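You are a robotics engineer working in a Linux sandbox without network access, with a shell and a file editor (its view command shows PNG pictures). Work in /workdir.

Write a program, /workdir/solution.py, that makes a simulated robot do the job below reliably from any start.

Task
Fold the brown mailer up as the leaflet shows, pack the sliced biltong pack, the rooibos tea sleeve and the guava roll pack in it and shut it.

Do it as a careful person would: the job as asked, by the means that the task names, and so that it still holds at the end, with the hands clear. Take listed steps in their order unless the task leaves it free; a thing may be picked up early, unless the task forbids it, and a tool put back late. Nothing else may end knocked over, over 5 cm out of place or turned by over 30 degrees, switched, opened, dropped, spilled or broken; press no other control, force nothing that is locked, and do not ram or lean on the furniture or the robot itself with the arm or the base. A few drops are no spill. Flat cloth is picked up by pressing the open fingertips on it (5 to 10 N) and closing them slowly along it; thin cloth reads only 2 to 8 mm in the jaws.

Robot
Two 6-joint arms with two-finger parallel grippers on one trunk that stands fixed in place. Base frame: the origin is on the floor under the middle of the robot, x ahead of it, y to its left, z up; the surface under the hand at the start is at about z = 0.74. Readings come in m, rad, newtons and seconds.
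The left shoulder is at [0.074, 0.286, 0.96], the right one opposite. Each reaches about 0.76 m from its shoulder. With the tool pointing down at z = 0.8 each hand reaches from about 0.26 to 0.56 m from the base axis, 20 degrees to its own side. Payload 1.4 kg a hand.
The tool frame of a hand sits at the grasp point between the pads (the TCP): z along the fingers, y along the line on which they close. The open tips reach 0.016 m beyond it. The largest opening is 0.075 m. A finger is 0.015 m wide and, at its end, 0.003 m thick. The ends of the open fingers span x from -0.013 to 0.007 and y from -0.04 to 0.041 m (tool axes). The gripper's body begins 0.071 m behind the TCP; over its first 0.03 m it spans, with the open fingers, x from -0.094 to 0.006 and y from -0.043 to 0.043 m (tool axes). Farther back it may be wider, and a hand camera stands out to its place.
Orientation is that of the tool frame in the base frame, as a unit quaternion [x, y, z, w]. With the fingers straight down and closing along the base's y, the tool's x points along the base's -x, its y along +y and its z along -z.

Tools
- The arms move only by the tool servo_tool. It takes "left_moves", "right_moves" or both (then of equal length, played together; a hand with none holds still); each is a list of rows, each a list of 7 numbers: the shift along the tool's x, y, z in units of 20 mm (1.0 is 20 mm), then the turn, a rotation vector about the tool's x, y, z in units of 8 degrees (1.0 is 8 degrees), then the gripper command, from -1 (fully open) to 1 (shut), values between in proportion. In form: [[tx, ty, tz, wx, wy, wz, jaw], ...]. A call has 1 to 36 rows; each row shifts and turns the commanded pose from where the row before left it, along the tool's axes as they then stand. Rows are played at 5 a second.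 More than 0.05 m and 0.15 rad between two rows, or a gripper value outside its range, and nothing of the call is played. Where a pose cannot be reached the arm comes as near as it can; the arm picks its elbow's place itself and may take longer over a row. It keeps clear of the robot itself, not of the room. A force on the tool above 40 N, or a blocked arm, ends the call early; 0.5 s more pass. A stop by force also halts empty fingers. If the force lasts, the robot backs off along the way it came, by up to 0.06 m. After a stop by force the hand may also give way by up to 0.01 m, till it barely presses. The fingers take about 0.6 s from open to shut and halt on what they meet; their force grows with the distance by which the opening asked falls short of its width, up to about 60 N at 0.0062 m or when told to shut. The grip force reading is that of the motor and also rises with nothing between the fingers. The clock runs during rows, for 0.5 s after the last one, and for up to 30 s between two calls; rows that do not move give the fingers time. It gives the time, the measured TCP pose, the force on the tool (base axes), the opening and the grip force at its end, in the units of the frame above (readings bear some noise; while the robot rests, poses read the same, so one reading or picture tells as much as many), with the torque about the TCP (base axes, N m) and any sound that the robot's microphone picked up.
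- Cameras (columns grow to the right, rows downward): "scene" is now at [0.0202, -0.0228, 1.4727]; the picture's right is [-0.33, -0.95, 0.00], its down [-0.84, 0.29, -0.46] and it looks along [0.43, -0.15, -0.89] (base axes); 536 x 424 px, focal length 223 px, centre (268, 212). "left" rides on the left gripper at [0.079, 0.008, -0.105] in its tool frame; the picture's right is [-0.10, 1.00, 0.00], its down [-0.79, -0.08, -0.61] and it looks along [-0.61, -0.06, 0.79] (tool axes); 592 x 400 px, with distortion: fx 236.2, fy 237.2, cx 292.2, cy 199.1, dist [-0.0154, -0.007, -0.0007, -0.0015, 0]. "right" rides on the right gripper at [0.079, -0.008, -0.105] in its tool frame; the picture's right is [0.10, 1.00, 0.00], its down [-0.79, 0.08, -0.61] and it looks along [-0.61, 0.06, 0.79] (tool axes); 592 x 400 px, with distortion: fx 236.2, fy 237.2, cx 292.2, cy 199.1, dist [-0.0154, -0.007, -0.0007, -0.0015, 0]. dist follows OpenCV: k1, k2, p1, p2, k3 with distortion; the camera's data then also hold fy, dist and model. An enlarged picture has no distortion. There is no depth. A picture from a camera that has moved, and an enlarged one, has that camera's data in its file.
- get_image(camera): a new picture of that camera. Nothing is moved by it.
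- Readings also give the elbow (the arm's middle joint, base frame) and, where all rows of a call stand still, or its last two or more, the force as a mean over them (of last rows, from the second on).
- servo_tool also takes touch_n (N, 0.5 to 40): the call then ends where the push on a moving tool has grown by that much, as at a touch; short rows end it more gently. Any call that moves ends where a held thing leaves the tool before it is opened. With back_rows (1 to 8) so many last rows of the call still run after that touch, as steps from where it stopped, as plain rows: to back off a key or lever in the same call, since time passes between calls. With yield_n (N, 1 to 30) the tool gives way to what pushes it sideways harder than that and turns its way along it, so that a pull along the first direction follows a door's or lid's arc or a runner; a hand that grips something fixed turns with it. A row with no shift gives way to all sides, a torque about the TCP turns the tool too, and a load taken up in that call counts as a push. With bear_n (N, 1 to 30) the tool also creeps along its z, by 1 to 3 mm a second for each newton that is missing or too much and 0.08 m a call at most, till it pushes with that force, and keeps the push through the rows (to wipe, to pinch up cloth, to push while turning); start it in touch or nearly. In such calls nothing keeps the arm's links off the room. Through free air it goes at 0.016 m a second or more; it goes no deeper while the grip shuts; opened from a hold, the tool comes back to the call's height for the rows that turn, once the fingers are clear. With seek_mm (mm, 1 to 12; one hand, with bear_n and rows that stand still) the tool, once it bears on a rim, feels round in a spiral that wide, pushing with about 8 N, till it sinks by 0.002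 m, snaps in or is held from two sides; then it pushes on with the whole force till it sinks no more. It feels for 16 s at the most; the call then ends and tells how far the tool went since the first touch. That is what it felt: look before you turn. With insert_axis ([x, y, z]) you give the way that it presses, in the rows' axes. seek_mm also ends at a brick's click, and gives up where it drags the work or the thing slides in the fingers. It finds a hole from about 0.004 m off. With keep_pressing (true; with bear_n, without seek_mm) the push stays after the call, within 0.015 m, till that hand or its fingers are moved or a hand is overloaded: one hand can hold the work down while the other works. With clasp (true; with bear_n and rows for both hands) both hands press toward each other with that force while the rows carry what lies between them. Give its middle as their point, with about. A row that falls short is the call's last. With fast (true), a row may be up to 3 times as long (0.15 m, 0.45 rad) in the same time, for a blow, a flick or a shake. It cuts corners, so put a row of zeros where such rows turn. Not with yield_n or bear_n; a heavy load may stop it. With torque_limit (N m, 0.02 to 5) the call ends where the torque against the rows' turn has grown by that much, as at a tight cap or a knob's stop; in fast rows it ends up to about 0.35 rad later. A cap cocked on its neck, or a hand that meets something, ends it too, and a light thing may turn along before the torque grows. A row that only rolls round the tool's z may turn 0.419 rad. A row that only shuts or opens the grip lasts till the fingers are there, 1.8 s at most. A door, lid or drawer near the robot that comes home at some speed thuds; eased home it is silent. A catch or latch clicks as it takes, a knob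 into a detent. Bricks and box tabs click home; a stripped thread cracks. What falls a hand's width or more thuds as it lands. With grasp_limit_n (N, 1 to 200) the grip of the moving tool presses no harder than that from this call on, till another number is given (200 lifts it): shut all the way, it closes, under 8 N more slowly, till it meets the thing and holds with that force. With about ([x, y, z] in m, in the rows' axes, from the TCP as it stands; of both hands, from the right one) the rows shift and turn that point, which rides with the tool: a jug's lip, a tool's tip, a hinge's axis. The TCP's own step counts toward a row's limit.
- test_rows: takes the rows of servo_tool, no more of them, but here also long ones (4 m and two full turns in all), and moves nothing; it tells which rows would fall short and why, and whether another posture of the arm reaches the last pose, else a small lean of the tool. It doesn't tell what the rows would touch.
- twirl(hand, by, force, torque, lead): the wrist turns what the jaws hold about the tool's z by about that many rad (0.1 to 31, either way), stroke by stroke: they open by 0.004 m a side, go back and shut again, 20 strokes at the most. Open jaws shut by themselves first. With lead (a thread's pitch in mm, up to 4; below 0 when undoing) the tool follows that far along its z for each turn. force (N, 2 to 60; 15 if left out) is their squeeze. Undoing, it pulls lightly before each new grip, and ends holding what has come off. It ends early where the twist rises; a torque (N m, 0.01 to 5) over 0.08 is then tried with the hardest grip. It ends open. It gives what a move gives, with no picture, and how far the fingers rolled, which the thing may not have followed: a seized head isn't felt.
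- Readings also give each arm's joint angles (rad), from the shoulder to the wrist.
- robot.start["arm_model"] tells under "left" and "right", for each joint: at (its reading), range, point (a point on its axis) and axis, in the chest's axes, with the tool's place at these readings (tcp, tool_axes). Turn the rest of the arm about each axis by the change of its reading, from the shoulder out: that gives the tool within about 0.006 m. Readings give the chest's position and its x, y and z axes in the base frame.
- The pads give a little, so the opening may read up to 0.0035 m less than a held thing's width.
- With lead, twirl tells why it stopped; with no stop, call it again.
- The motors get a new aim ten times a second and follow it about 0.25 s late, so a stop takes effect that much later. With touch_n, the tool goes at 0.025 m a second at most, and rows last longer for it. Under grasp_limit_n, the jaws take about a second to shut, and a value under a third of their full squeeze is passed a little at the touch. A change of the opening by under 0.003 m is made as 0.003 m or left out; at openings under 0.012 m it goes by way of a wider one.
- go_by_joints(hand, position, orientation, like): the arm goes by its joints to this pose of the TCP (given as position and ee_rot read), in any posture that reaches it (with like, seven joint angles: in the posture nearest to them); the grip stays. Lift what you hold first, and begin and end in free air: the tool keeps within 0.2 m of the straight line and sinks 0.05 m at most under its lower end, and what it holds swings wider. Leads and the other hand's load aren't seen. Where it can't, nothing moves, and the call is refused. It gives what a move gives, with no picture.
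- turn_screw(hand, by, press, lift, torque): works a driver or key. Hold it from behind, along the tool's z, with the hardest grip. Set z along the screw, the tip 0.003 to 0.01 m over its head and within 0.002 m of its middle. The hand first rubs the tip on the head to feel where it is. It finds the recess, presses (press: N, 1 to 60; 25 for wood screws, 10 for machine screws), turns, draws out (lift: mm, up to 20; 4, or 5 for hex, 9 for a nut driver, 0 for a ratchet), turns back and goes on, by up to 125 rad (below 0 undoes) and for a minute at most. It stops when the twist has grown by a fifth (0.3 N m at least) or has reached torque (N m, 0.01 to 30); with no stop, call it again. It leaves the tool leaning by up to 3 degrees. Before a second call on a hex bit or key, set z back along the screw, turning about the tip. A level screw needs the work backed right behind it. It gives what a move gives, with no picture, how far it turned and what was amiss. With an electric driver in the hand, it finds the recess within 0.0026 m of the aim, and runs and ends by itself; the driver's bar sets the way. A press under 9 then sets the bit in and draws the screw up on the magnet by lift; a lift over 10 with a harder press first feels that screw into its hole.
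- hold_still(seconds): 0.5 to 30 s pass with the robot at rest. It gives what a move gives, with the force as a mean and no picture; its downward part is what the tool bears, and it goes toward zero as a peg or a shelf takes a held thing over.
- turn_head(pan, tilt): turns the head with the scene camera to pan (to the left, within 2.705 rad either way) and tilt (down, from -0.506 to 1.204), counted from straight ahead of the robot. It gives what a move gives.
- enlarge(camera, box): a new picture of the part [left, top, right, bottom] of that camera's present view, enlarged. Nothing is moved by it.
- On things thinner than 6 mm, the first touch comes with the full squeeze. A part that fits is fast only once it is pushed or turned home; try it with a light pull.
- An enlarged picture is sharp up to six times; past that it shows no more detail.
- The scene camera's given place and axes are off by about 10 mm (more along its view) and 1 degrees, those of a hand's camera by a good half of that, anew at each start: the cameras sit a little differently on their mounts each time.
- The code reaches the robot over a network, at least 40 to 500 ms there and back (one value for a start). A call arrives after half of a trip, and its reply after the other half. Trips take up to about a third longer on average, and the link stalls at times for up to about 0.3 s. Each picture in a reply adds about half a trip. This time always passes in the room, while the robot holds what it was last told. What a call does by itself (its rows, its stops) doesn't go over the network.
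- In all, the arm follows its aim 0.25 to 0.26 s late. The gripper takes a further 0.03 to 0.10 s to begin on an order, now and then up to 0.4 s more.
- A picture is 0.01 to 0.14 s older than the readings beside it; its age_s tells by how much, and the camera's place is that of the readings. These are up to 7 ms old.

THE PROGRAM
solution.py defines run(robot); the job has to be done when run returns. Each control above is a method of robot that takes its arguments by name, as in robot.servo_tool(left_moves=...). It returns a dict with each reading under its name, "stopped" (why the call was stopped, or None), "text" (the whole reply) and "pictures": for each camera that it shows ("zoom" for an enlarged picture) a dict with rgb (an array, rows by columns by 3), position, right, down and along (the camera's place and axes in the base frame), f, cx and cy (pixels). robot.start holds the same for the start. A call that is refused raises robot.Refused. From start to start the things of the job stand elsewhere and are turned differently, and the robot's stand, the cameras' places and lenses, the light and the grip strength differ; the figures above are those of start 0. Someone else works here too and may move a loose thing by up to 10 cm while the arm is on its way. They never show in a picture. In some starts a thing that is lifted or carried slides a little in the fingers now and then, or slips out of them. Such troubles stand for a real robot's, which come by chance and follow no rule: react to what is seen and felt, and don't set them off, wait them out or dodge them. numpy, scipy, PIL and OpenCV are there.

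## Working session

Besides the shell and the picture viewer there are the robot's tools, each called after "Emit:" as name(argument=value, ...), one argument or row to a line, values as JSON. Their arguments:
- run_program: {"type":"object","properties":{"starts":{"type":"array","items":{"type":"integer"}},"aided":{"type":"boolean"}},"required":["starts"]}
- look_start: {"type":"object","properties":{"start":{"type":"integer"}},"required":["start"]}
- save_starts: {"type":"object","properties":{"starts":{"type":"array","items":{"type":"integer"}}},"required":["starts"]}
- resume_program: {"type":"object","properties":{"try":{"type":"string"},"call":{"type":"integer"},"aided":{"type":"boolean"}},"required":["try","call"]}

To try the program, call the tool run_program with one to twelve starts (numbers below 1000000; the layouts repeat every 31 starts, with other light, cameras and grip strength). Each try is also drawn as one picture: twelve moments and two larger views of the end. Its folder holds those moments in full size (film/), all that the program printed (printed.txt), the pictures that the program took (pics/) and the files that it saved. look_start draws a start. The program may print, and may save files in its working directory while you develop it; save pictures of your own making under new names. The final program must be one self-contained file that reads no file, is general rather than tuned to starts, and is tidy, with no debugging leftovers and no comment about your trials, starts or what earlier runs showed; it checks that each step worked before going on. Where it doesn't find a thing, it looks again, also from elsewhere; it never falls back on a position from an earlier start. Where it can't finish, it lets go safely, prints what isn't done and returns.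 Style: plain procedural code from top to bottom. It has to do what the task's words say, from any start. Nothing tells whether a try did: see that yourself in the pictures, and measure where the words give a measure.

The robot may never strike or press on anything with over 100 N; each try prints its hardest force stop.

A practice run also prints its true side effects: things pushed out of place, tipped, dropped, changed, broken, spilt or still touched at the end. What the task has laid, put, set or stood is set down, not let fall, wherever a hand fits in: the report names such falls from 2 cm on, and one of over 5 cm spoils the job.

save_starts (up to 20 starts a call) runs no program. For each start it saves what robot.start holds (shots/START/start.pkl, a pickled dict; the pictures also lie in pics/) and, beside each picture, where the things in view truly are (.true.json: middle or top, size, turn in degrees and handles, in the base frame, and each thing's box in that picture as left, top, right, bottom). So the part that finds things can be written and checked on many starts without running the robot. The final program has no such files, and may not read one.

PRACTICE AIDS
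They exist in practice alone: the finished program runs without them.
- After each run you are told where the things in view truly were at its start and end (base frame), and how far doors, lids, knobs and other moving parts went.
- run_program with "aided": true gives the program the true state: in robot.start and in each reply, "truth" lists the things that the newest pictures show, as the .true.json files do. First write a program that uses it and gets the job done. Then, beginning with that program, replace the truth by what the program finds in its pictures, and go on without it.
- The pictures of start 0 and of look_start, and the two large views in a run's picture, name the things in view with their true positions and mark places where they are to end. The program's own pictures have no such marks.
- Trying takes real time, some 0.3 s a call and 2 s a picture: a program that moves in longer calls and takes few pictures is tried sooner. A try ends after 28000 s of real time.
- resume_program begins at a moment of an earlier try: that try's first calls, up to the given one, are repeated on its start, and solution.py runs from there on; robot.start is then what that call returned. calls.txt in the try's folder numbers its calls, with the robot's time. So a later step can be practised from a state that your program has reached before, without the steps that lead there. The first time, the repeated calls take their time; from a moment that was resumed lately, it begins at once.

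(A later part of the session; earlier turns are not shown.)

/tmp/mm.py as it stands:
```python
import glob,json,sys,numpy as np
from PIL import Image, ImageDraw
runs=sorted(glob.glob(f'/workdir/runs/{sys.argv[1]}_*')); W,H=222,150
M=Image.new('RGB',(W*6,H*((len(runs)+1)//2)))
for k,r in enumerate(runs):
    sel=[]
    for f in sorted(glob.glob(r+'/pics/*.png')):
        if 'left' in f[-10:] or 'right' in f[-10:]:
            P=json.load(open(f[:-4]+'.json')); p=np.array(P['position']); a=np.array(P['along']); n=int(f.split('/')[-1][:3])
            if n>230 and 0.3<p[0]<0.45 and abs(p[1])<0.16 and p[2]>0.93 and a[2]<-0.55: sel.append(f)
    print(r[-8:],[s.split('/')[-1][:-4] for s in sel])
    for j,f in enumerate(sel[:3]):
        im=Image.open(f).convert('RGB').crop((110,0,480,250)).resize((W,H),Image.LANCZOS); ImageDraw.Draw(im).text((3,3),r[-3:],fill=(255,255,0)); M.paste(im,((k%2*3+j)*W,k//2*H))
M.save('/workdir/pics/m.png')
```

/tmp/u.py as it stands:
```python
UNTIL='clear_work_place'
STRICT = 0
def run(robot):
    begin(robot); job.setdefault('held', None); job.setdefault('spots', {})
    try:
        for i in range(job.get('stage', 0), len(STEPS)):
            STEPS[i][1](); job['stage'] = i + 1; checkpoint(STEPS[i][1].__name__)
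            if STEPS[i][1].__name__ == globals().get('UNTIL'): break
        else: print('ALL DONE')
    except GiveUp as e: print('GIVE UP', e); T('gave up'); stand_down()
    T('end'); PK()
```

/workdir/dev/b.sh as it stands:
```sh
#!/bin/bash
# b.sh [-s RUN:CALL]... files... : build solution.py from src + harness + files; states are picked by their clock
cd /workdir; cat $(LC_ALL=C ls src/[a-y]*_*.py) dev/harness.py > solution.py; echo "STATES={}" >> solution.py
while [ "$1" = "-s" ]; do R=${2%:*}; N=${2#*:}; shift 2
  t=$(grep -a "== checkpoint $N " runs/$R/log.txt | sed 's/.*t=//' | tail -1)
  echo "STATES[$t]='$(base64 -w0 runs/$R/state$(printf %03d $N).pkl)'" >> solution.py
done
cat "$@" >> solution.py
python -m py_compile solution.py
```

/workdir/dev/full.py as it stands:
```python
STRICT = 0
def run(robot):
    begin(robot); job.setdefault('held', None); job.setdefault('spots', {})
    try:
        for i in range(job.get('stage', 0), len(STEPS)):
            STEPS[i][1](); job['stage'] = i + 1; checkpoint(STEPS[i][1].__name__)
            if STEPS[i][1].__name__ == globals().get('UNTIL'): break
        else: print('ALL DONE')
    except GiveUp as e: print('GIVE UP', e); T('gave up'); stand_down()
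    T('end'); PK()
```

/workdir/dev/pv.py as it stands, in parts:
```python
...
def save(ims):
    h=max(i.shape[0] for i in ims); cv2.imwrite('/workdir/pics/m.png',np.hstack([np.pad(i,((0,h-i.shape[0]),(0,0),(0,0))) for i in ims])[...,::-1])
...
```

View /workdir/pics/m.png

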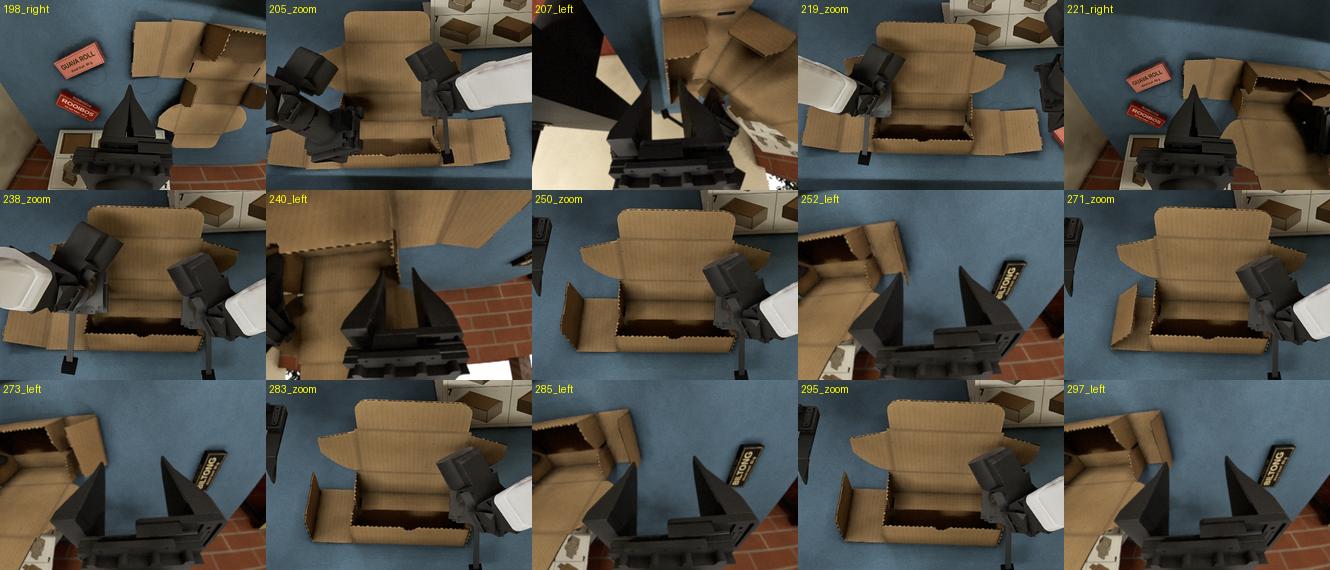

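```bash
cd /workdir && sed -n '/^def behind_edge/,/^def /p' src/e_fold.py | head -14; sed -n '/^def start_side/,/^def /p' src/e_fold.py; sed -n '/^def side_angles/,/^def astride/p' src/e_fold.py; (echo "UNTIL='fold_sides'"; cat dev/full.py) > /tmp/u.py && dev/b.sh /tmp/u.py
```

```text
def behind_edge(hand, panel, point, angles, gap=0.0, force=0.0):
    """Shut fingertips under the end of a raised panel or, once that is steep, against its outer face."""
    s = SIDE[hand]
    frame = shaped(angles)[panel]
    slope = 90 + np.degrees(np.arctan2(-frame[0, 0], s * frame[2, 0]))
    steep = max(slope, 55)
    tip = (apply(frame, (s * point[0], point[1], -THICK / 2))
           - np.interp(slope, (15, 90), (9, 15)) * vec(s * cos(steep), 0, sin(steep))
           + (3 + gap) * vec(s * sin(steep), 0, -cos(steep)))
    tip[2] = max(tip[2], 2.5)
    lean = np.interp(slope, (20, 90, 170), (32, 20, 10))
    forward_lean = max(reaching(point[1]), np.interp(slope, (20, 60), (0, 22)) if the_box()['back'] > 45 else 0)
    return at_box(tip, (-s * lean, forward_lean), push=force * (frame[:3, 2] - vec(s * max(0, cos(slope)), 0, 0)))

def start_side(hand):
    """Bend a side's end up a little, so that a finger gets under it later; tells whether that has worked."""
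    lifted = lift_edge(hand, hand + ' top', hand + ' inner', (253.6, 0), 1.9, 5.5, 60); T('side')
    if lifted:
        expect({hand + ' top': 12}, 5)
        expect({hand + ' inner': 3}, 2)
    look(hand)
    return lifted


def start_creases():
def side_angles(hand, outer, top, inner):
    return {hand + ' outer': outer, hand + ' top': top, hand + ' inner': inner}


def on_side(hand, outer, bend, width=0.0, force=0.0, gap=0.0):
    """The leading finger on the outer face of a side's inner wall, with the side raised and its end bent over."""
    s = SIDE[hand]
    frame = shaped(side_angles(hand, outer, bend * 0.65, bend * 0.35))[hand + ' inner']
    tip = apply(frame, (s * 228, 12, -THICK / 2 - gap - np.interp(outer + bend, (70, 100, 180), (7, 4, 0))))
    lean = np.interp(outer + bend, (70, 110), (30, 40))
    return aim((0, 0, 0), (0, 30), 270, width, s, force * turn(0, -s * lean, 0) @ frame[:3, 2],
               box_frame(the_box()) @ pose(tip, turn(0, s * lean, 0)))


def round_side(hand, outer, bend):
    """The leading finger on a side's inner wall, and the other one pressing its outer wall upright."""
    s = SIDE[hand]
    frame = shaped(side_angles(hand, 90, bend * 0.65, bend * 0.35))[hand + ' inner']
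    tip = apply(frame, (s * np.interp(bend, (70, 110), (238, 231)), 14, -THICK / 2))
    lean = np.interp(bend, (70, 90, 130, 155), (40, 32, 12, 0))
    hinge, tilt = vec(s * 103.2, 0, 0), turn(0, s * (90 - outer), 0)
    place = pose(hinge + tilt @ (tip - hinge), turn(0, s * (lean + (90 - outer) / 2), 0))
    waypoint = aim((0, 0, 0), (0, np.interp(bend, (90, 145), (30, 40))), 270, min(74, (103 - s * tip[0]) / cos(lean)), s,
                   frame=box_frame(the_box()) @ place)
    return twisting(waypoint, 0, tilt @ vec(-s * np.interp(bend, (110, 150), (2.2, 0.8)), 0, -3.2))


def astride(hand, height, width, down=0):
```

Emit:
run_program(
  starts=[338],
  aided=true,
)

```text
start 338: the program ran to its end; ended at 451 s after 238 calls; force stops 0; side effects: none; picture: runs/113_start338/film.png
truly, at the start (base frame, m): brown mailer middle [0.298, 0.025, 0.741], turned -99.0 degrees; sliced biltong pack middle [0.547, 0.372, 0.748], turned 175.0 degrees; brown mailer inside top [0.302, 0.024, 0.743], turned -99.0 degrees; rooibos tea sleeve middle [0.553, -0.378, 0.749], turned 57.0 degrees; guava roll pack middle [0.405, -0.347, 0.748], turned 118.0 degrees; brown mailer left outer wall middle [0.319, 0.163, 0.741], turned to 0.0 degrees (shut 90.0, open 0.0); brown mailer left wall top middle [0.326, 0.203, 0.741], turned to 0.0 degrees (shut 90.0, open 0.0); brown mailer right back ear middle [0.374, -0.116, 0.741], turned to 0.0 degrees (shut 90.0, open 0.0); brown mailer right wall top middle [0.27, -0.153, 0.741], turned to 0.0 degrees (shut 90.0, open 0.0); brown mailer right inner wall middle [0.264, -0.191, 0.741], turned to 0.0 degrees (shut 90.0, open 0.0); brown mailer left front ear middle [0.222, 0.166, 0.741], turned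 to -0.0 degrees (shut 90.0, open 0.0); brown mailer left back ear middle [0.413, 0.136, 0.741], turned to 0.0 degrees (shut 90.0, open 0.0); brown mailer right outer wall middle [0.276, -0.113, 0.741], turned to -0.0 degrees (shut 90.0, open 0.0); brown mailer left inner wall middle [0.332, 0.242, 0.741], turned to 0.0 degrees (shut 90.0, open 0.0); brown mailer right lid wing middle [0.472, -0.123, 0.741], turned to 0.0 degrees (shut 90.0, open 0.0); brown mailer front wall middle [0.201, 0.04, 0.741], turned to 0.0 degrees (shut 90.0, open 0.0)
truly, at the end (base frame, m): brown mailer middle [0.414, -0.008, 0.741], turned -88.0 degrees; sliced biltong pack middle [0.547, 0.372, 0.748], turned 175.0 degrees; brown mailer inside top [0.418, -0.007, 0.743], turned -88.0 degrees; rooibos tea sleeve middle [0.553, -0.378, 0.749], turned 57.0 degrees; guava roll pack middle [0.411, -0.374, 0.748], turned 118.0 degrees; brown mailer right lid wing middle [0.481, -0.125, 0.875], turned to 0.1 degrees (shut 90.0, open 0.0); brown mailer right wall top middle [0.417, -0.108, 0.814], turned to 93.0 degrees (shut 90.0, open 0.0); brown mailer left lid wing middle [0.474, 0.114, 0.875], turned to -1.3 degrees (shut 90.0, open 0.0); brown mailer left wall top middle [0.41, 0.093, 0.814], turned to 90.5 degrees (shut 90.0, open 0.0); brown mailer right outer wall middle [0.417, -0.111, 0.778], turned to 89.6 degrees (shut 90.0, open 0.0); brown mailer right inner wall middle [0.417, -0.104, 0.778], turned to 86.4 degrees (shut 90.0, open 0.0); brown mailer left outer wall middle [0.41, 0.096, 0.778], turned to 89.6 degrees (shut 90.0, open 0.0); brown mailer right back ear middle [0.451, -0.106, 0.777], turned to 89.6 degrees (shut 90.0, open 0.0); brown mailer left inner wall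 middle [0.41, 0.089, 0.778], turned to 88.9 degrees (shut 90.0, open 0.0); brown mailer left back ear middle [0.444, 0.094, 0.777], turned to 89.5 degrees (shut 90.0, open 0.0); brown mailer lid middle [0.477, -0.005, 0.874], turned to -0.7 degrees (shut 90.0, open 0.0)
truly, parts that move: brown mailer left outer wall turns from 90 (shut) to 0 (open) degrees: 0 at the start, 0 to 90.3 on the way, 89.6 at the end; brown mailer left wall top turns from 90 (shut) to 0 (open) degrees: 0 at the start, 0 to 98.5 on the way, 90.5 at the end; brown mailer right back ear turns from 90 (shut) to 0 (open) degrees: 0 at the start, 0 to 172 on the way, 89.6 at the end; brown mailer right wall top turns from 90 (shut) to 0 (open) degrees: 0 at the start, 0 to 98.6 on the way, 93 at the end; brown mailer right inner wall turns from 90 (shut) to 0 (open) degrees: 0 at the start, 0 to 110.5 on the way, 86.4 at the end; brown mailer left front ear turns from 90 (shut) to 0 (open) degrees: -0 at the start, -77.6 to 172 on the way, 89.6 at the end; brown mailer left back ear turns from 90 (shut) to 0 (open) degrees: 0 at the start, 0 to 172 on the way, 89.5 at the end; brown mailer right outer wall turns from 90 (shut) to 0 (open) degrees: -0 at the start, -0 to 90.3 on the way, 89.6 at the end
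```

```bash
cd /workdir && cp dev/final_v2.py solution.py && wc -l solution.py && python /tmp/mm.py 112; ls runs | tail -30
```

```text
1936 solution.py
start329 ['287_left', '307_right', '328_right']
start331 ['315_left', '335_right', '355_right']
start332 ['303_left', '323_right', '343_right']
start334 ['299_left', '319_right', '339_right']
start335 ['302_left', '322_right', '342_right']
start337 ['314_left', '334_right', '354_right']
start338 []
start340 ['231_right', '324_left', '344_right', '364_right']
start345 ['302_left', '323_right', '343_right']
start364 ['310_left', '331_right', '351_right']
107_start233
108_start233
109_start16
110_start21
110_start22
110_start233
110_start24
111_start310
111_start312
111_start313
111_start315
111_start316
111_start318
111_start319
111_start321
111_start322
111_start325
111_start326
111_start328
112_start329
112_start331
112_start332
112_start334
112_start335
112_start337
112_start338
112_start340
112_start345
112_start364
113_start338
```

```bash
cd /workdir && cat src/e_fold.py
```

```text
# ---------------------------------------------------------------- poses at the box

def shaped(angles):
    """The panels' frames in the box's frame, with some creases at other angles than they now are."""
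    return panel_frames({**the_box(), 'x': 0, 'y': 0, 'yaw': 0, **angles})


def at_box(point, lean=(0, 0), width=0.0, finger=0, push=(0, 0, 0), camera=270):
    """A waypoint in the box's frame.  With the usual camera bearing, finger is -1 on the right and 1 on the left."""
    return aim(point, lean, camera, width, finger, push, box_frame(the_box()))


def twisting(waypoint, moment, shear=(0, 0, 0)):
    """A waypoint that also pushes with a moment about the box's X and a force in the box's axes."""
    axes = box_frame(the_box())[:3, :3]
    return waypoint[0], waypoint[1], waypoint[2] + np.r_[axes @ vec(*shear), axes[:, 0] * moment]


def outward(hand):
    return 90 - 90 * SIDE[hand]


def inward(hand):
    return 90 + 90 * SIDE[hand]


def reaching(y):
    """How far a hand leans forward to reach so far back on the blank."""
    return np.interp(the_box()['x'] + y, (405, 495, 560), (0, 14, 32))


def holding(hand, x, y, push):
    """Shut fingers pressing the card down."""
    return at_box((x, y, THICK), (-22 * SIDE[hand], np.interp(the_box()['x'] + y, (440, 500, 560), (2, 8, 22))), push=push)


def settle(hand, waypoint):
    """Go to a waypoint and, if the hand comes to rest off it, aim beyond it; gives what was aimed at."""
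    aimed = waypoint
    move({hand: [aimed]}, 100)
    for _ in range(2):
        miss = change_of(hand_pose(hand), waypoint[0])
        if not 3 < np.linalg.norm(miss[:3]) < 15:
            break
        D('   settle', miss)
        aimed = (nudged(aimed[0], 0.7 * miss),) + aimed[1:]
        move({hand: [aimed]}, 100)
    return aimed


def holds_card(hand, layers=1):
    return abs(read_width(hand) - layers * THICK + 0.3) < 1.4


def pinch(hand, ready):
    move({hand: [eased(settle(hand, ready), width=0)]}, 100, grasp_limit_n=200); T('pinched', [hand])
    return holds_card(hand)


def grip(hand, pose_now, depth=55):
    """Come along the fingers to the pose that pose_now gives and shut them hard on the card."""
    def attempt():
        ready = pose_now()
        go_to({hand: eased(ready, depth)}, 100)
        move({hand: [eased(ready, depth)]}, 100)
        if pinch(hand, ready):
            return True
        let_go(hand, depth=depth)
        look(hand)
    insist(attempt, f'the {hand} hand could not grip the mailer')


def still_holding(hand):
    if not holds_card(hand):
        raise GiveUp(f'the mailer has slipped from the {hand} hand')


def let_go(hand, width=36, depth=55):
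    move({hand: [eased(here(hand), width=width)] * 2 + [eased(here(hand), depth, width=width)]}, 100)


# ---------------------------------------------------------------- starting the creases

def pad_on_edge(hand, crease, panel, point, angle, gap, push):
    """The pad of the open hand's outer finger at the end of a panel; the push is along the panel, off it and down."""
    s = SIDE[hand]
    frame = shaped({crease: angle})[panel]
    tip = apply(frame, (s * (point[0] + gap), point[1], -THICK / 2))
    force = -s * push[0] * frame[:3, 0] + push[1] * frame[:3, 2] - vec(0, 0, push[2])
    return at_box(tip, (-9 * s, reaching(point[1])), 45, -s, force)


def lift_edge(hand, crease, panel, point, resists, press, top):
    """Raise a flat panel by the friction of a pad pressed against its end; tells whether the pad kept its hold."""
    s, other = SIDE[hand], OTHER[hand]

    def pad(angle, gap, *push):
        return pad_on_edge(hand, crease, panel, point, angle, gap, push or (0, 0, 0))
    held = holding(other, -45 * s, point[1], (s * press / 2, 0, -12))
    go_to({other: held, hand: pad(0, 8)}, 90)
    move({other: [eased(held, up=8), eased(held, up=2), held],
          hand: [eased(pad(0, 9), up=12), eased(pad(0, 9), up=5), pad(0, 9, 0, 0, 6)]}, 100)
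    T('down', [hand])
    felt_top(hand, 0, -s)
    felt_top(other, THICK)
    move({hand: [pad(0, -3, press, 0, 7.5), pad(0, -3, press + 1, 0, 5), pad(0, -3, press, 0, 0)]}, 20)
    T('pressed', [hand])
    move({hand: [pad(angle, -3, press, resists * min(1, angle / 10), 0) for angle in np.linspace(0, top, 7)[1:]]}, 35)
    T('lifted', [hand])
    held_on = s * miss_at_box(hand)[0] > -8
    move({hand: [pad(top, 0), pad(0.8 * top, 18)]}, 80)
    return held_on


def miss_at_box(hand):
    """How far a hand is from where it was sent, in the box's axes."""
    return (hand_pose(hand) - here(hand)[0])[:3, 3] @ box_frame(the_box())[:3, :3]


def felt_top(hand, height, finger=0):
    """Update the belief from a fingertip that rests on something of known height."""
    def tip(mean):
        return apply(true_pose(hand, read_joints(hand), mean), (0, finger * read_width(hand) / 2, 16))[2]
    mean, spread = job['mean'], job['spread']
    slopes = np.array([(tip(mean + 0.01 * e) - tip(mean)) * 100 for e in np.eye(len(mean))])
    D('   felt', hand, round(tip(mean) - height, 1), 'sd', round(np.sqrt(slopes @ spread @ slopes), 1))
    spread = spread + np.diag(np.isin(np.arange(len(mean)), PART[hand].start + 8) * 2.0 ** 2)
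    gain = spread @ slopes / (slopes @ spread @ slopes + 1)
    job['mean'] = mean + gain * (height - tip(mean))
    job['spread'] = spread - np.outer(gain, slopes @ spread)


def behind_edge(hand, panel, point, angles, gap=0.0, force=0.0):
    """Shut fingertips under the end of a raised panel or, once that is steep, against its outer face."""
    s = SIDE[hand]
    frame = shaped(angles)[panel]
    slope = 90 + np.degrees(np.arctan2(-frame[0, 0], s * frame[2, 0]))
    steep = max(slope, 55)
    tip = (apply(frame, (s * point[0], point[1], -THICK / 2))
           - np.interp(slope, (15, 90), (9, 15)) * vec(s * cos(steep), 0, sin(steep))
           + (3 + gap) * vec(s * sin(steep), 0, -cos(steep)))
    tip[2] = max(tip[2], 2.5)
    lean = np.interp(slope, (20, 90, 170), (32, 20, 10))
    forward_lean = max(reaching(point[1]), np.interp(slope, (20, 60), (0, 22)) if the_box()['back'] > 45 else 0)
    return at_box(tip, (-s * lean, forward_lean), push=force * (frame[:3, 2] - vec(s * max(0, cos(slope)), 0, 0)))


def crease_back_ear(hand):
    """Lay a back ear over onto its wall, so that it stands up when let go; tells whether it does."""
    ear = hand + ' back ear'

    def behind(angle, gap=0.0, force=0.0):
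        return behind_edge(hand, ear, (157, 90), {ear: angle}, gap, force)
    if the_box()[ear] > 30:
        go_to({hand: eased(behind(the_box()[ear], 12), 15)}, 80)
    elif lift_edge(hand, ear, ear, (157, 90), 1.5, 4.6, 60):
        T('let go')
        expect({ear: 17}, 7)
        look(hand)
    else:
        look(hand)
        return False
    start = the_box()[ear]
    ready = behind(start, 12)
    move({hand: [eased(ready, 15), eased(ready, 5)]}, 100)
    move({hand: [ready] + [behind(angle, 0, min(2, (angle - start) / 10)) for angle in np.linspace(start, 178, 10)]
          + [behind(178, 0, 3)]}, 70)
    move({hand: [behind(angle) for angle in (165, 135, 105)] + [eased(behind(85, 10), up=25)]}, 150); T(ear)
    expect({ear: 90}, 8)
    look(hand, instead=[{ear: 15}, {ear: 50}])
    return the_box()[ear] > 72


def start_side(hand):
    """Bend a side's end up a little, so that a finger gets under it later; tells whether that has worked."""
    lifted = lift_edge(hand, hand + ' top', hand + ' inner', (253.6, 0), 1.9, 5.5, 60); T('side')
    if lifted:
        expect({hand + ' top': 12}, 5)
        expect({hand + ' inner': 3}, 2)
    look(hand)
    return lifted


def start_creases():
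    for hand in HANDS:
        insist(lambda: crease_back_ear(hand), f'the {hand} back ear could not be folded')
    for hand in HANDS[::-1]:
        insist(lambda: start_side(hand), f'the {hand} side could not be lifted')


# ---------------------------------------------------------------- the front wall

def on_back_ear(hand, angle, slant, width=0.0, moment=0.0, down=0.0):
    """A firm grip on a back ear with the wall at some angle; the fingers lean by that angle less the slant."""
    lean = angle - slant
    spot = apply(shaped({'back': angle})['back'], (SIDE[hand] * 100, 61.5 + 38, 29))
    frame, width, push = at_box(spot + 12 * vec(0, sin(lean), -cos(lean)), (0, lean), width, push=(0, 0, -down))
    push[3:] = box_frame(the_box())[:3, 0] * (moment + down * (spot[1] - 61.5) / 1000)
    return frame, width, push


def turn_back_wall(hand, slant, end, down=(0, 0)):
    start = the_box()['back']
    move({hand: [on_back_ear(hand, start + (end - start) * part, slant, 0, min(0.3, part), np.interp(part, (0, 1), down))
                 for part in np.linspace(0, 1, 6)[1:]]}, 60); T('turned', HANDS); SH(-70)
    still_holding(hand)
    expect({'back': end}, 2)


def behind_front(angle, gap=0.0, force=0.0):
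    """The right hand's shut fingertips under the front wall's edge or, once that is steep, against its outer face."""
    frame = shaped({'front': angle})['front']
    steep = max(angle, 58)
    tip = (apply(frame, (25, -133, -THICK / 2))
           - np.interp(angle, (15, 90, 130), (11, 15, 12)) * vec(0, -cos(steep), sin(steep))
           + (3 + gap) * vec(0, -sin(steep), -cos(steep)))
    return at_box(tip, (-22, np.interp(angle, (30, 90, 170), (30, 10, 0))), camera=outward('right'),
                  push=force * (frame[:3, 2] + vec(0, max(0, cos(angle)), 0)))


def tip_blank():
    """Bend the back wall a little, so that the lid's weight lifts the blank's front edge, and move the blank back."""
    held = at_box((0, 25, THICK), (-20, 25), push=(0, 0, -14))
    go_to({'right': held}, 100)
    move({'right': [eased(held, up=15), eased(held, up=2), held]}, 100)
    slant = the_box()['back'] - 8
    grip('left', lambda: on_back_ear('left', the_box()['back'], slant, 36))
    turn_back_wall('left', slant, 46)
    move({'left': [on_back_ear('left', 20, slant)] * 2, 'right': [held, eased(held, 60)]}, 80); T('back', HANDS)
    expect({**free_place(455, 30), 'back': 20}, 3)
    move({'left': [on_back_ear('left', 20, slant)]}, 80); T('carried', ['left']); SH(-20)
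    still_holding('left')
    let_go('left'); T('rest'); SH(-20)


def start_front_wall():
    """With one hand under the front edge, press the floor down with the other; tells whether the wall has risen."""
    def under(y, force=0.0):
        return at_box((25, y, 11), (-22, np.interp(y, (-140, -116), (22, 32))), camera=outward('right'), push=(0, force, 0))
    tip_blank()
    held = holding('left', -25, -15, (0, -2, -14))
    go_to({'right': under(-140), 'left': held}, 90)
    move({'right': [eased(under(-140), up=15), under(-140), under(-116)]}, 100); T('under', ['right']); SH(-20)
    move({'left': [eased(holding('left', -25, -10, (0, 0, 0)), up=32), eased(held, up=2), held],
          'right': [under(-116), under(-116, 2), under(-116, 3)]}, 60); T('held', HANDS); SH(-20)
    move({'right': [behind_front(angle, 0, 4) for angle in np.linspace(35, 85, 5)]
          + [behind_front(60), behind_front(35, 5)]}, 70); T('stage 1', HANDS); SH(-20)
    expect({'front': 34, 'back': 13}, 5)
    may_have_slid(8, 2)
    look(instead=[{'front': 0}])
    if the_box()['front'] < 20:
        stand_back()
    return the_box()['front'] >= 20


def crease_front_wall():
    """Press the front wall down over the floor and keep it there a while; tells whether it stands up when let go."""
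    start = the_box()['front'] + 6
    held = holding('left', -25, 42, (0, -2, -14))
    move({'left': [eased(here('left'), up=10), eased(held, up=10), held]}, 100)
    if start > 50:
        move({'right': [eased(behind_front(start, 12), up=25), behind_front(start, 12)]}, 100)
    move({'right': [behind_front(angle, 0, min(4.3, (angle - start) / 10)) for angle in np.linspace(start, 134, 8)]}, 60); T('stage 2', HANDS)
    for pushes in (((137, 6, -7), (141, 8, -13), (146, 7.5, -19)), ((153, 5, -20),)):
        move({'right': [twisting(behind_front(angle), 0, (0, ahead, up)) for angle, ahead, up in pushes]}, 40); T('pressed', HANDS)
        call('hold_still', seconds=30)
    move({'right': [behind_front(angle) for angle in (150, 130, 105)] + [eased(behind_front(80, 10), up=25)]}, 120); T('front'); SH(-20)
    expect({'front': 96}, 7)
    expect({hand + ' front ear': -45 for hand in HANDS}, 10)
    look('right', instead=[{'front': angle, 'left front ear': 0, 'right front ear': 0} for angle in (35, 60)])
    return the_box()['front'] > 78


def raise_front_wall():
    insist(start_front_wall, 'the front wall could not be lifted')
    insist(crease_front_wall, 'the front wall does not stay up')


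def on_front_wall(hand, angle, width=0.0, down=0.0):
    """A firm grip on the front wall."""
    s = SIDE[hand]
    return at_box((s * 45, -61.5 - 34 * cos(angle), 34 * sin(angle)), (-32 * s, 90 - angle), width,
                  push=(0, 0, -down), camera=outward(hand))


def round_front_ear(hand, angle, gap=0.0, force=0.0):
    """The open hand's far finger on the outer face of a front ear."""
    s, ear = SIDE[hand], hand + ' front ear'
    frame = shaped({ear: angle})[ear]
    tip = apply(frame, (s * 142, -85, -THICK / 2 - gap - np.interp(angle, (0, 90, 170), (8, 4, 0))))
    return at_box(tip, (-32 * s, 0), 70, s, force * frame[:3, 2], inward(hand))


def take_front_wall(hand):
    grip(hand, lambda: on_front_wall(hand, the_box()['front'], 36), 60)
    move({hand: [on_front_wall(hand, 91, down=12)]}, 60)
    expect({'front': 90}, 2)


def crease_front_ear(hand):
    """While the other hand holds the front wall, swing its ear round; tells whether the two were pinched together."""
    s, ear = SIDE[hand], hand + ' front ear'
    start = the_box()[ear]
    ready = round_front_ear(hand, start, 18)
    go_to({hand: ready}, 100)
    move({hand: [eased(ready, up=70), ready]}, 100)
    move({hand: [round_front_ear(hand, angle, 0, 1.7) for angle in np.linspace(start, 165, 10)]}, 70); T('swept', HANDS); SH(-90, 50)
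    move({hand: [at_box((s * 59, y, 25), (-32 * s, 0), width, camera=inward(hand))
                 for y, width in ((-66, 36), (-58, 14), (-58, 0), (-58, 0), (-58, 0))]}, 70, grasp_limit_n=200); T('nipped', HANDS); SH(-90, 50)
    folded = 1.6 * THICK < read_width(hand) < 4.5 * THICK
    move({hand: [round_front_ear(hand, angle, 4) for angle in (165, 145, 125, 100, 75)]
          + [eased(round_front_ear(hand, 70, 8), up=70)]}, 120); T(ear)
    expect(*(({ear: 94}, 6) if folded else ({ear: -45}, 20)))
    look(hand)
    return folded


def fold_front_ears():
    """Crease both front ears, then draw the box toward the robot; the left hand is left holding the front wall."""
    take_front_wall('right')
    move({'left': [eased(here('left'), 90)]}, 150)
    insist(lambda: crease_front_ear('left'), 'the left front ear could not be folded')
    take_front_wall('left')
    let_go('right', depth=70)
    look()
    insist(lambda: crease_front_ear('right'), 'the right front ear could not be folded')
    expect(free_place(350, 0), 3)
    move({'right': [own_side('right', 380, 230, 130)]}, 250, by_joints=True)
    move({'left': [on_front_wall('left', 91), on_front_wall('left', 91), on_front_wall('left', 91, down=8)]}, 100); T('carried')
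    still_holding('left')
    look('right')


# ---------------------------------------------------------------- the back wall and the sides

def raise_back_wall():
    """Turn the back wall upright hand over hand by its ears; the left hand is left holding it and the box."""
    start = the_box()['back']
    grip('right', lambda: on_back_ear('right', the_box()['back'], start, 36))
    turn_back_wall('right', start, 49, (0, 6))
    let_go('left', depth=70); T('left off')
    look('left')
    grip('left', lambda: on_back_ear('left', the_box()['back'], 53, 36))
    let_go('right')
    turn_back_wall('left', 53, 90, (6, 3))
    job['place'] = {'x': 395, 'y': 0, 'yaw': -90}
    expect(job['place'], 3)
    move({'right': [own_side('right', 330, 230, 130)]}, 250, by_joints=True)
    move({'left': [on_back_ear('left', 90, 53, 0, 0.2)] * 2 + [on_back_ear('left', 90, 53, 0, 0.3, 12)]}, 80); T('carried')
    still_holding('left')
    expect({'lid': -5}, 4)
    look('right')


def side_angles(hand, outer, top, inner):
    return {hand + ' outer': outer, hand + ' top': top, hand + ' inner': inner}


def on_side(hand, outer, bend, width=0.0, force=0.0, gap=0.0):
    """The leading finger on the outer face of a side's inner wall, with the side raised and its end bent over."""
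    s = SIDE[hand]
    frame = shaped(side_angles(hand, outer, bend * 0.65, bend * 0.35))[hand + ' inner']
    tip = apply(frame, (s * 228, 12, -THICK / 2 - gap - np.interp(outer + bend, (70, 100, 180), (7, 4, 0))))
    lean = np.interp(outer + bend, (70, 110), (30, 40))
    return aim((0, 0, 0), (0, 30), 270, width, s, force * turn(0, -s * lean, 0) @ frame[:3, 2],
               box_frame(the_box()) @ pose(tip, turn(0, s * lean, 0)))


def round_side(hand, outer, bend):
    """The leading finger on a side's inner wall, and the other one pressing its outer wall upright."""
    s = SIDE[hand]
    frame = shaped(side_angles(hand, 90, bend * 0.65, bend * 0.35))[hand + ' inner']
    tip = apply(frame, (s * np.interp(bend, (70, 110), (238, 231)), 14, -THICK / 2))
    lean = np.interp(bend, (70, 90, 130, 155), (40, 32, 12, 0))
    hinge, tilt = vec(s * 103.2, 0, 0), turn(0, s * (90 - outer), 0)
    place = pose(hinge + tilt @ (tip - hinge), turn(0, s * (lean + (90 - outer) / 2), 0))
    waypoint = aim((0, 0, 0), (0, np.interp(bend, (90, 145), (30, 40))), 270, min(74, (103 - s * tip[0]) / cos(lean)), s,
                   frame=box_frame(the_box()) @ place)
    return twisting(waypoint, 0, tilt @ vec(-s * np.interp(bend, (110, 150), (2.2, 0.8)), 0, -3.2))


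def astride(hand, height, width, down=0):
    """One finger on either face of a rolled side; low down, the palm bears on the side's top."""
    return at_box((SIDE[hand] * min(99.7, 104.5 - width / 2), 18, height), (0, 41), width, push=(0, 0, -down))


def raise_side(hand):
    """Get behind a side, wherever it has come to rest, and raise its outer wall; gives how far its end is bent."""
    outer, top, inner = (the_box()[key] for key in side_angles(hand, 0, 0, 0))

    def behind(angle, gap=0.0, force=0.0):
        return behind_edge(hand, hand + ' inner', (253.6 - 3 * force, 8),
                           side_angles(hand, angle, top + 14 * force, inner + 8 * force), gap, force)
    if top + inner > 65:
        bend = max(70, top + inner - 20)
        way = [eased(round_side(hand, outer - 6, bend), 30, width=75), eased(round_side(hand, outer - 6, bend), width=75)]
        way += [round_side(hand, angle, bend) for angle in np.linspace(outer, 90, 4)[1:]]
    else:
        if outer < 25:
            bend = 42
            way = [behind(outer, 12), behind(outer), behind(outer + 1, 0, 0.6)]
            way += [behind(angle, 0, 1.2) for angle in (6, 14, 22) if angle > outer + 2]
        else:
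            bend = top + inner
            way = [on_side(hand, outer, bend, np.interp(outer, (22, 78), (0, 74)), gap=12)]
        way += [on_side(hand, angle, bend, width, force) for angle, width, force in
                ((36, 24, 1.3), (50, 50, 1.3), (64, 74, 1.3), (78, 74, 1.3), (90, 74, 2)) if angle > outer]
    go_to({hand: eased(way[0], 15)}, 100 if outer < 25 else 150)
    move({hand: [eased(way[0], 15), eased(way[0], 5)]}, 100)
    move({hand: way}, 70); T('raised', [hand])
    return bend


def seat_side(hand):
    """Flatten and squeeze a rolled side and work its tabs into the floor; tells whether they have clicked home."""
    move({hand: [astride(hand, 25, 40), astride(hand, 12, 40, 8)] + [astride(hand, 12, 40, 16)] * 3}, 40); T('flat', [hand])
    move({hand: [astride(hand, 24, 40), astride(hand, 24, 24)]}, 60)
    move({hand: [astride(hand, 24, 0)] * 7}, 60, grasp_limit_n=50); T('squeezed', [hand])
    if not holds_card(hand, 3.1):
        return False
    for width, force in ((8.7, 18), (8.2, 20), (9.3, 22), (8.6, 22)):
        move({hand: [astride(hand, 24, 14)] * 3 + [astride(hand, 22, width)] * 5}, 60, grasp_limit_n=14)
        move({hand: [astride(hand, 12, width, 8)] + [astride(hand, 12, width, force)] * 4}, 30); T('slid', [hand])
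        if job['clicks'] < 2:
            move({hand: [astride(hand, 12, 13, force)] * 4}, 30); T('loose', [hand])
        if job['clicks'] > 1:
            break
    return job['clicks'] > 0


def roll(hand):
    """Roll a side over its ears and lock it; tells whether that has worked, and then the hand goes on holding it."""
    job['clicks'] = 0
    start = raise_side(hand)
    way = [round_side(hand, 90, bend) for bend in (70, 90, 110, 130, 145, 158) if bend > start]
    down = move({hand: way}, 60, again=False); T('rolled', HANDS)
    if down and miss_at_box(hand)[2] < 12 and seat_side(hand):
        move({hand: [astride(hand, 14, 0, 8)]}, 60)
        expect(side_angles(hand, 90, 85, 95), 1)
        return True
    back_off(hand)
    return False


def back_off(hand):
    """Let a side spring back, the hand following it out, and see where it has come to rest."""
    way = [eased(round_side(hand, outer, bend), 15, width=75) for outer, bend in ((90, 130), (80, 90), (50, 75))]
    move({hand: [eased(here(hand), width=60)] * 2 + way
          + [eased(way[-1], 50), at_box((SIDE[hand] * 250, -20, 150), width=75)]}, 80); T('backed off')
    expect(side_angles(hand, 50, 48, 48), 8)
    look(hand, instead=[side_angles(hand, *angles) for angles in
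                        ((0, 12, 3), (12, 25, 12), (30, 30, 15), (45, 25, 15), (88, 80, 90))])


def fold_sides():
    """Roll and lock both sides, and press their tops level."""
    insist(lambda: roll('right'), 'the right side could not be locked')
    let_go('left'); T('left off', HANDS)
    expect({'lid': -3}, 4)
    look('left')
    insist(lambda: roll('left'), 'the left side could not be locked')
    move({hand: [astride(hand, 19, 0)] + [eased(astride(hand, 19, 0), width=24)] * 2 for hand in HANDS}, 60)

    def on_top(hand, height, width=0, down=0):
        return at_box((SIDE[hand] * 97.5, -12, height), (0, 20), width, push=(0, 0, -down))
    move({hand: [on_top(hand, 95, 24), on_top(hand, 92), on_top(hand, 92), on_top(hand, 78), on_top(hand, 76, 0, 17)]
          for hand in HANDS}, 80, grasp_limit_n=200); T('tops', HANDS)
    move({hand: [on_top(hand, 78), on_top(hand, 110), at_box((SIDE[hand] * 270, -40, 130))] for hand in HANDS}, 100); T('free', HANDS)
    expect({name: 90 for name in CREASES if name not in ('lid', 'flap', 'left wing', 'right wing')}, 0.5)
    look(*HANDS, instead=[side_angles(hand, 50, 48, 48) for hand in HANDS])
    if min(the_box()[hand + ' outer'] for hand in HANDS) < 80:
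        raise GiveUp('a side has sprung open')
```

View /workdir/pics/m.png

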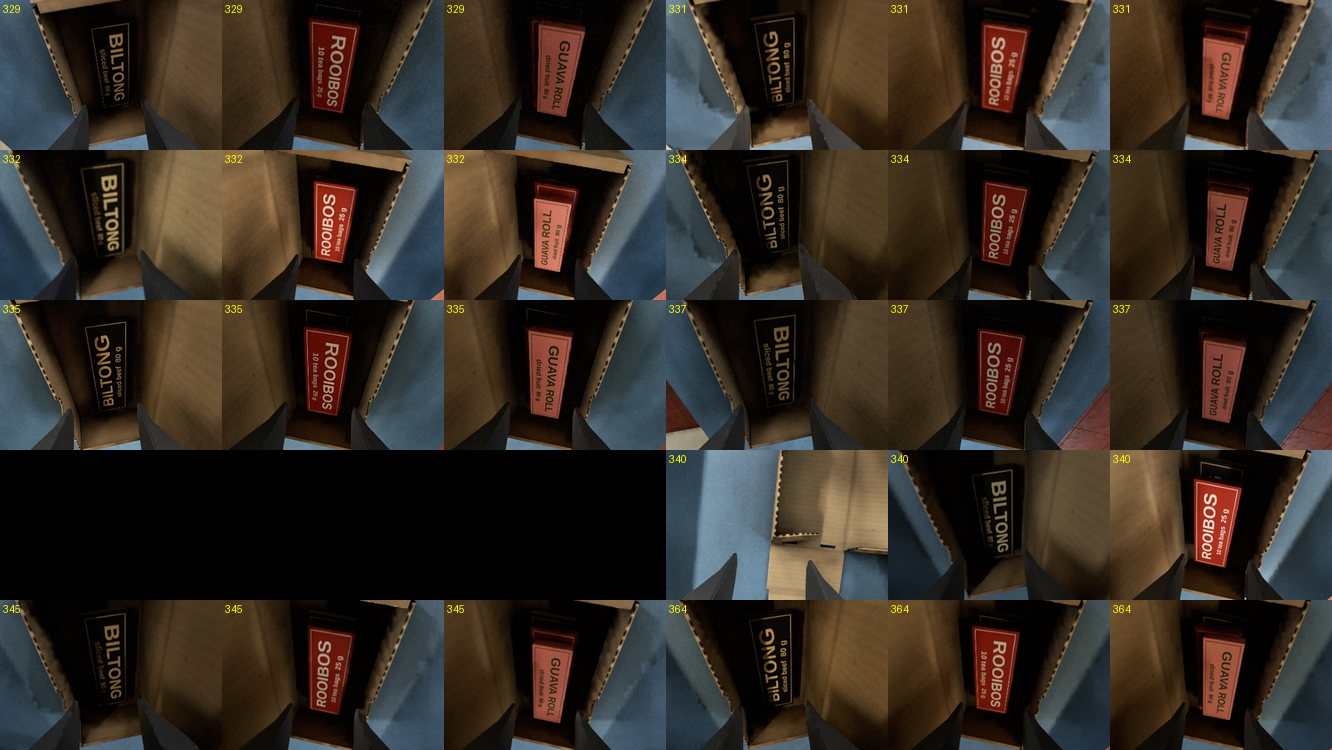

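```bash
cd /workdir && ls runs/112_start338 runs/112_start338/pics | head -120; cat runs/112_start338/printed.txt; sed -n 195,262p runs/112_start338/calls.txt | cut -c1-220
```

```text
runs/112_start338:
calls.txt
film
film.png
pics
printed.txt
solution.py

runs/112_start338/pics:
000_left.json
000_left.png
000_right.json
000_right.png
000_scene.json
000_scene.png
004_scene.json
004_scene.png
007_left.json
007_left.png
010_right.json
010_right.png
013_left.json
013_left.png
016_right.json
016_right.png
019_left.json
019_left.png
021_right.json
021_right.png
025_left.json
025_left.png
027_right.json
027_right.png
031_left.json
031_left.png
033_right.json
033_right.png
037_left.json
037_left.png
039_right.json
039_right.png
042_scene.json
042_scene.png
043_scene.json
043_scene.png
045_zoom.json
045_zoom.png
047_left.json
047_left.png
048_zoom.json
048_zoom.png
051_right.json
051_right.png
054_left.json
054_left.png
062_left.json
062_left.png
064_scene.json
064_scene.png
069_scene.json
069_scene.png
074_scene.json
074_scene.png
075_zoom.json
075_zoom.png
083_zoom.json
083_zoom.png
085_left.json
085_left.png
090_zoom.json
090_zoom.png
092_left.json
092_left.png
100_zoom.json
100_zoom.png
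102_right.json
102_right.png
107_zoom.json
107_zoom.png
109_right.json
109_right.png
117_zoom.json
117_zoom.png
119_right.json
119_right.png
126_zoom.json
126_zoom.png
128_left.json
128_left.png
146_zoom.json
146_zoom.png
157_zoom.json
157_zoom.png
159_right.json
159_right.png
172_zoom.json
172_zoom.png
174_left.json
174_left.png
183_zoom.json
183_zoom.png
190_zoom.json
190_zoom.png
192_right.json
192_right.png
195_zoom.json
195_zoom.png
198_right.json
198_right.png
205_zoom.json
205_zoom.png
207_left.json
207_left.png
219_zoom.json
219_zoom.png
221_right.json
221_right.png
238_zoom.json
238_zoom.png
240_left.json
Stopped: the left side could not be locked.  Not done: locking the sides, packing, folding the lid's wings and flap, shutting the lid.
195 371.6 s servo_tool
196 373.8 s servo_tool
197 374.6 s go_by_joints
198 375.4 s go_by_joints
199 376.2 s servo_tool
200 378.2 s servo_tool
201 380.4 s servo_tool
202 383.4 s servo_tool
203 384.5 s servo_tool
204 386.5 s servo_tool
205 386.6 s enlarge
206 388.0 s hold_still
207 388.0 s get_image
208 390.4 s servo_tool
209 392.1 s servo_tool
210 397.8 s servo_tool
211 401.4 s servo_tool
212 404.0 s servo_tool
213 405.6 s servo_tool
214 407.6 s servo_tool
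215 414.6 s servo_tool
216 414.6 s enlarge
217 416.0 s hold_still
218 416.1 s get_image
219 418.8 s servo_tool
220 420.6 s servo_tool
221 421.4 s go_by_joints
222 422.7 s servo_tool
223 423.7 s servo_tool
224 431.5 s servo_tool
225 432.3 s go_by_joints
226 435.0 s servo_tool
227 437.1 s servo_tool
228 439.0 s servo_tool
229 446.0 s servo_tool
230 446.0 s enlarge
231 447.4 s hold_still
232 447.5 s get_image
233 449.7 s servo_tool
234 450.7 s servo_tool
235 454.9 s servo_tool
236 458.6 s servo_tool
237 461.2 s servo_tool
238 463.3 s servo_tool
239 465.3 s servo_tool
240 472.1 s servo_tool
241 472.2 s enlarge
242 473.6 s hold_still
243 473.7 s get_image
244 476.5 s servo_tool
245 477.9 s servo_tool
246 481.1 s servo_tool
247 484.5 s servo_tool
248 487.1 s servo_tool
249 489.2 s servo_tool
250 491.2 s servo_tool
251 498.0 s servo_tool
252 498.1 s enlarge
253 499.5 s hold_still
254 499.6 s get_image
255 502.6 s servo_tool
256 505.2 s servo_tool
```

```bash
cd /workdir && ls runs/112_start338/pics | grep png | tail -22; python - <<'E'
from PIL import Image, ImageDraw
import glob
fs=sorted(glob.glob('runs/112_start338/pics/*.png'))[-14:]
fs=[f for f in fs]+['runs/112_start340/pics/364_right.png']
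W,H=444,300
M=Image.new('RGB',(W*4,H*4))
for i,f in enumerate(fs):
    im=Image.open(f).convert('RGB'); im.thumbnail((W,H)); d=ImageDraw.Draw(im); d.text((2,2),f.split('/')[1][-3:]+' '+f.split('/')[-1],fill='yellow')
    M.paste(im,((i%4)*W,(i//4)*H))
M.save('pics/m338.png')
E
```

```text
159_right.png
172_zoom.png
174_left.png
183_zoom.png
190_zoom.png
192_right.png
195_zoom.png
198_right.png
205_zoom.png
207_left.png
219_zoom.png
221_right.png
238_zoom.png
240_left.png
250_zoom.png
252_left.png
271_zoom.png
273_left.png
283_zoom.png
285_left.png
295_zoom.png
297_left.png
```

```bash
cd /workdir && ls runs/113_start338 | head -40; cat dev/b.sh; cat dev/full.py; cat /tmp/u.py; ls dev
```

```text
calls.txt
film
film.png
log.txt
obs004.jpg
obs004.pkl
obs007.jpg
obs007.pkl
obs009.jpg
obs009.pkl
obs012.jpg
obs012.pkl
obs014.jpg
obs014.pkl
obs017.jpg
obs017.pkl
obs019.jpg
obs019.pkl
obs022.jpg
obs022.pkl
obs024.jpg
obs024.pkl
obs027.jpg
obs027.pkl
obs029.jpg
obs029.pkl
obs032.jpg
obs032.pkl
obs034.jpg
obs034.pkl
obs055.jpg
obs055.pkl
obs059.jpg
obs059.pkl
obs063.jpg
obs063.pkl
obs067.jpg
obs067.pkl
obs068.jpg
obs068.pkl
#!/bin/bash
# b.sh [-s RUN:CALL]... files... : build solution.py from src + harness + files; states are picked by their clock
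cd /workdir; cat $(LC_ALL=C ls src/[a-y]*_*.py) dev/harness.py > solution.py; echo "STATES={}" >> solution.py
while [ "$1" = "-s" ]; do R=${2%:*}; N=${2#*:}; shift 2
  t=$(grep -a "== checkpoint $N " runs/$R/log.txt | sed 's/.*t=//' | tail -1)
  echo "STATES[$t]='$(base64 -w0 runs/$R/state$(printf %03d $N).pkl)'" >> solution.py
done
cat "$@" >> solution.py
python -m py_compile solution.py
STRICT = 0
def run(robot):
    begin(robot); job.setdefault('held', None); job.setdefault('spots', {})
    try:
        for i in range(job.get('stage', 0), len(STEPS)):
            STEPS[i][1](); job['stage'] = i + 1; checkpoint(STEPS[i][1].__name__)
            if STEPS[i][1].__name__ == globals().get('UNTIL'): break
        else: print('ALL DONE')
    except GiveUp as e: print('GIVE UP', e); T('gave up'); stand_down()
    T('end'); PK()
UNTIL='fold_sides'
STRICT = 0
def run(robot):
    begin(robot); job.setdefault('held', None); job.setdefault('spots', {})
    try:
        for i in range(job.get('stage', 0), len(STEPS)):
            STEPS[i][1](); job['stage'] = i + 1; checkpoint(STEPS[i][1].__name__)
            if STEPS[i][1].__name__ == globals().get('UNTIL'): break
        else: print('ALL DONE')
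    except GiveUp as e: print('GIVE UP', e); T('gave up'); stand_down()
    T('end'); PK()
L.py
a1.py
a2.py
a3.py
a4.py
a5.py
b.sh
build.sh
cal.pkl
cal1.py
cal2.py
cal3.py
col.py
coll.py
dry.py
e1.py
e10.py
e11.py
e12.py
e2.py
e3.py
e4.py
e5.py
e6.py
e7.py
e8.py
e9.py
e_fold_bars.py
e_fold_v2.py
env.py
env2.py
f.sh
f1.py
f2.py
final_v1.py
final_v2.py
full.py
g1.py
g2.py
g3.py
g4.py
g5.py
h1.py
h2.py
h3.py
h4.py
h5.py
h6.py
h7.py
h8.py
h9.py
harness.py
k1.py
k2.py
k3.py
k4.py
k5.py
k6.py
k7.py
k8.py
kin0.py
lay.py
lg.sh
lib.py
log.sh
m1.py
mont.py
pk.py
pk2.py
pk3.py
pk4.py
pk5.py
pk6.py
pv.py
raw.sh
rect.py
sf.sh
sim.py
src_c10
src_c9
strip.py
sum.py
t1.py
top.py
vis.py
```

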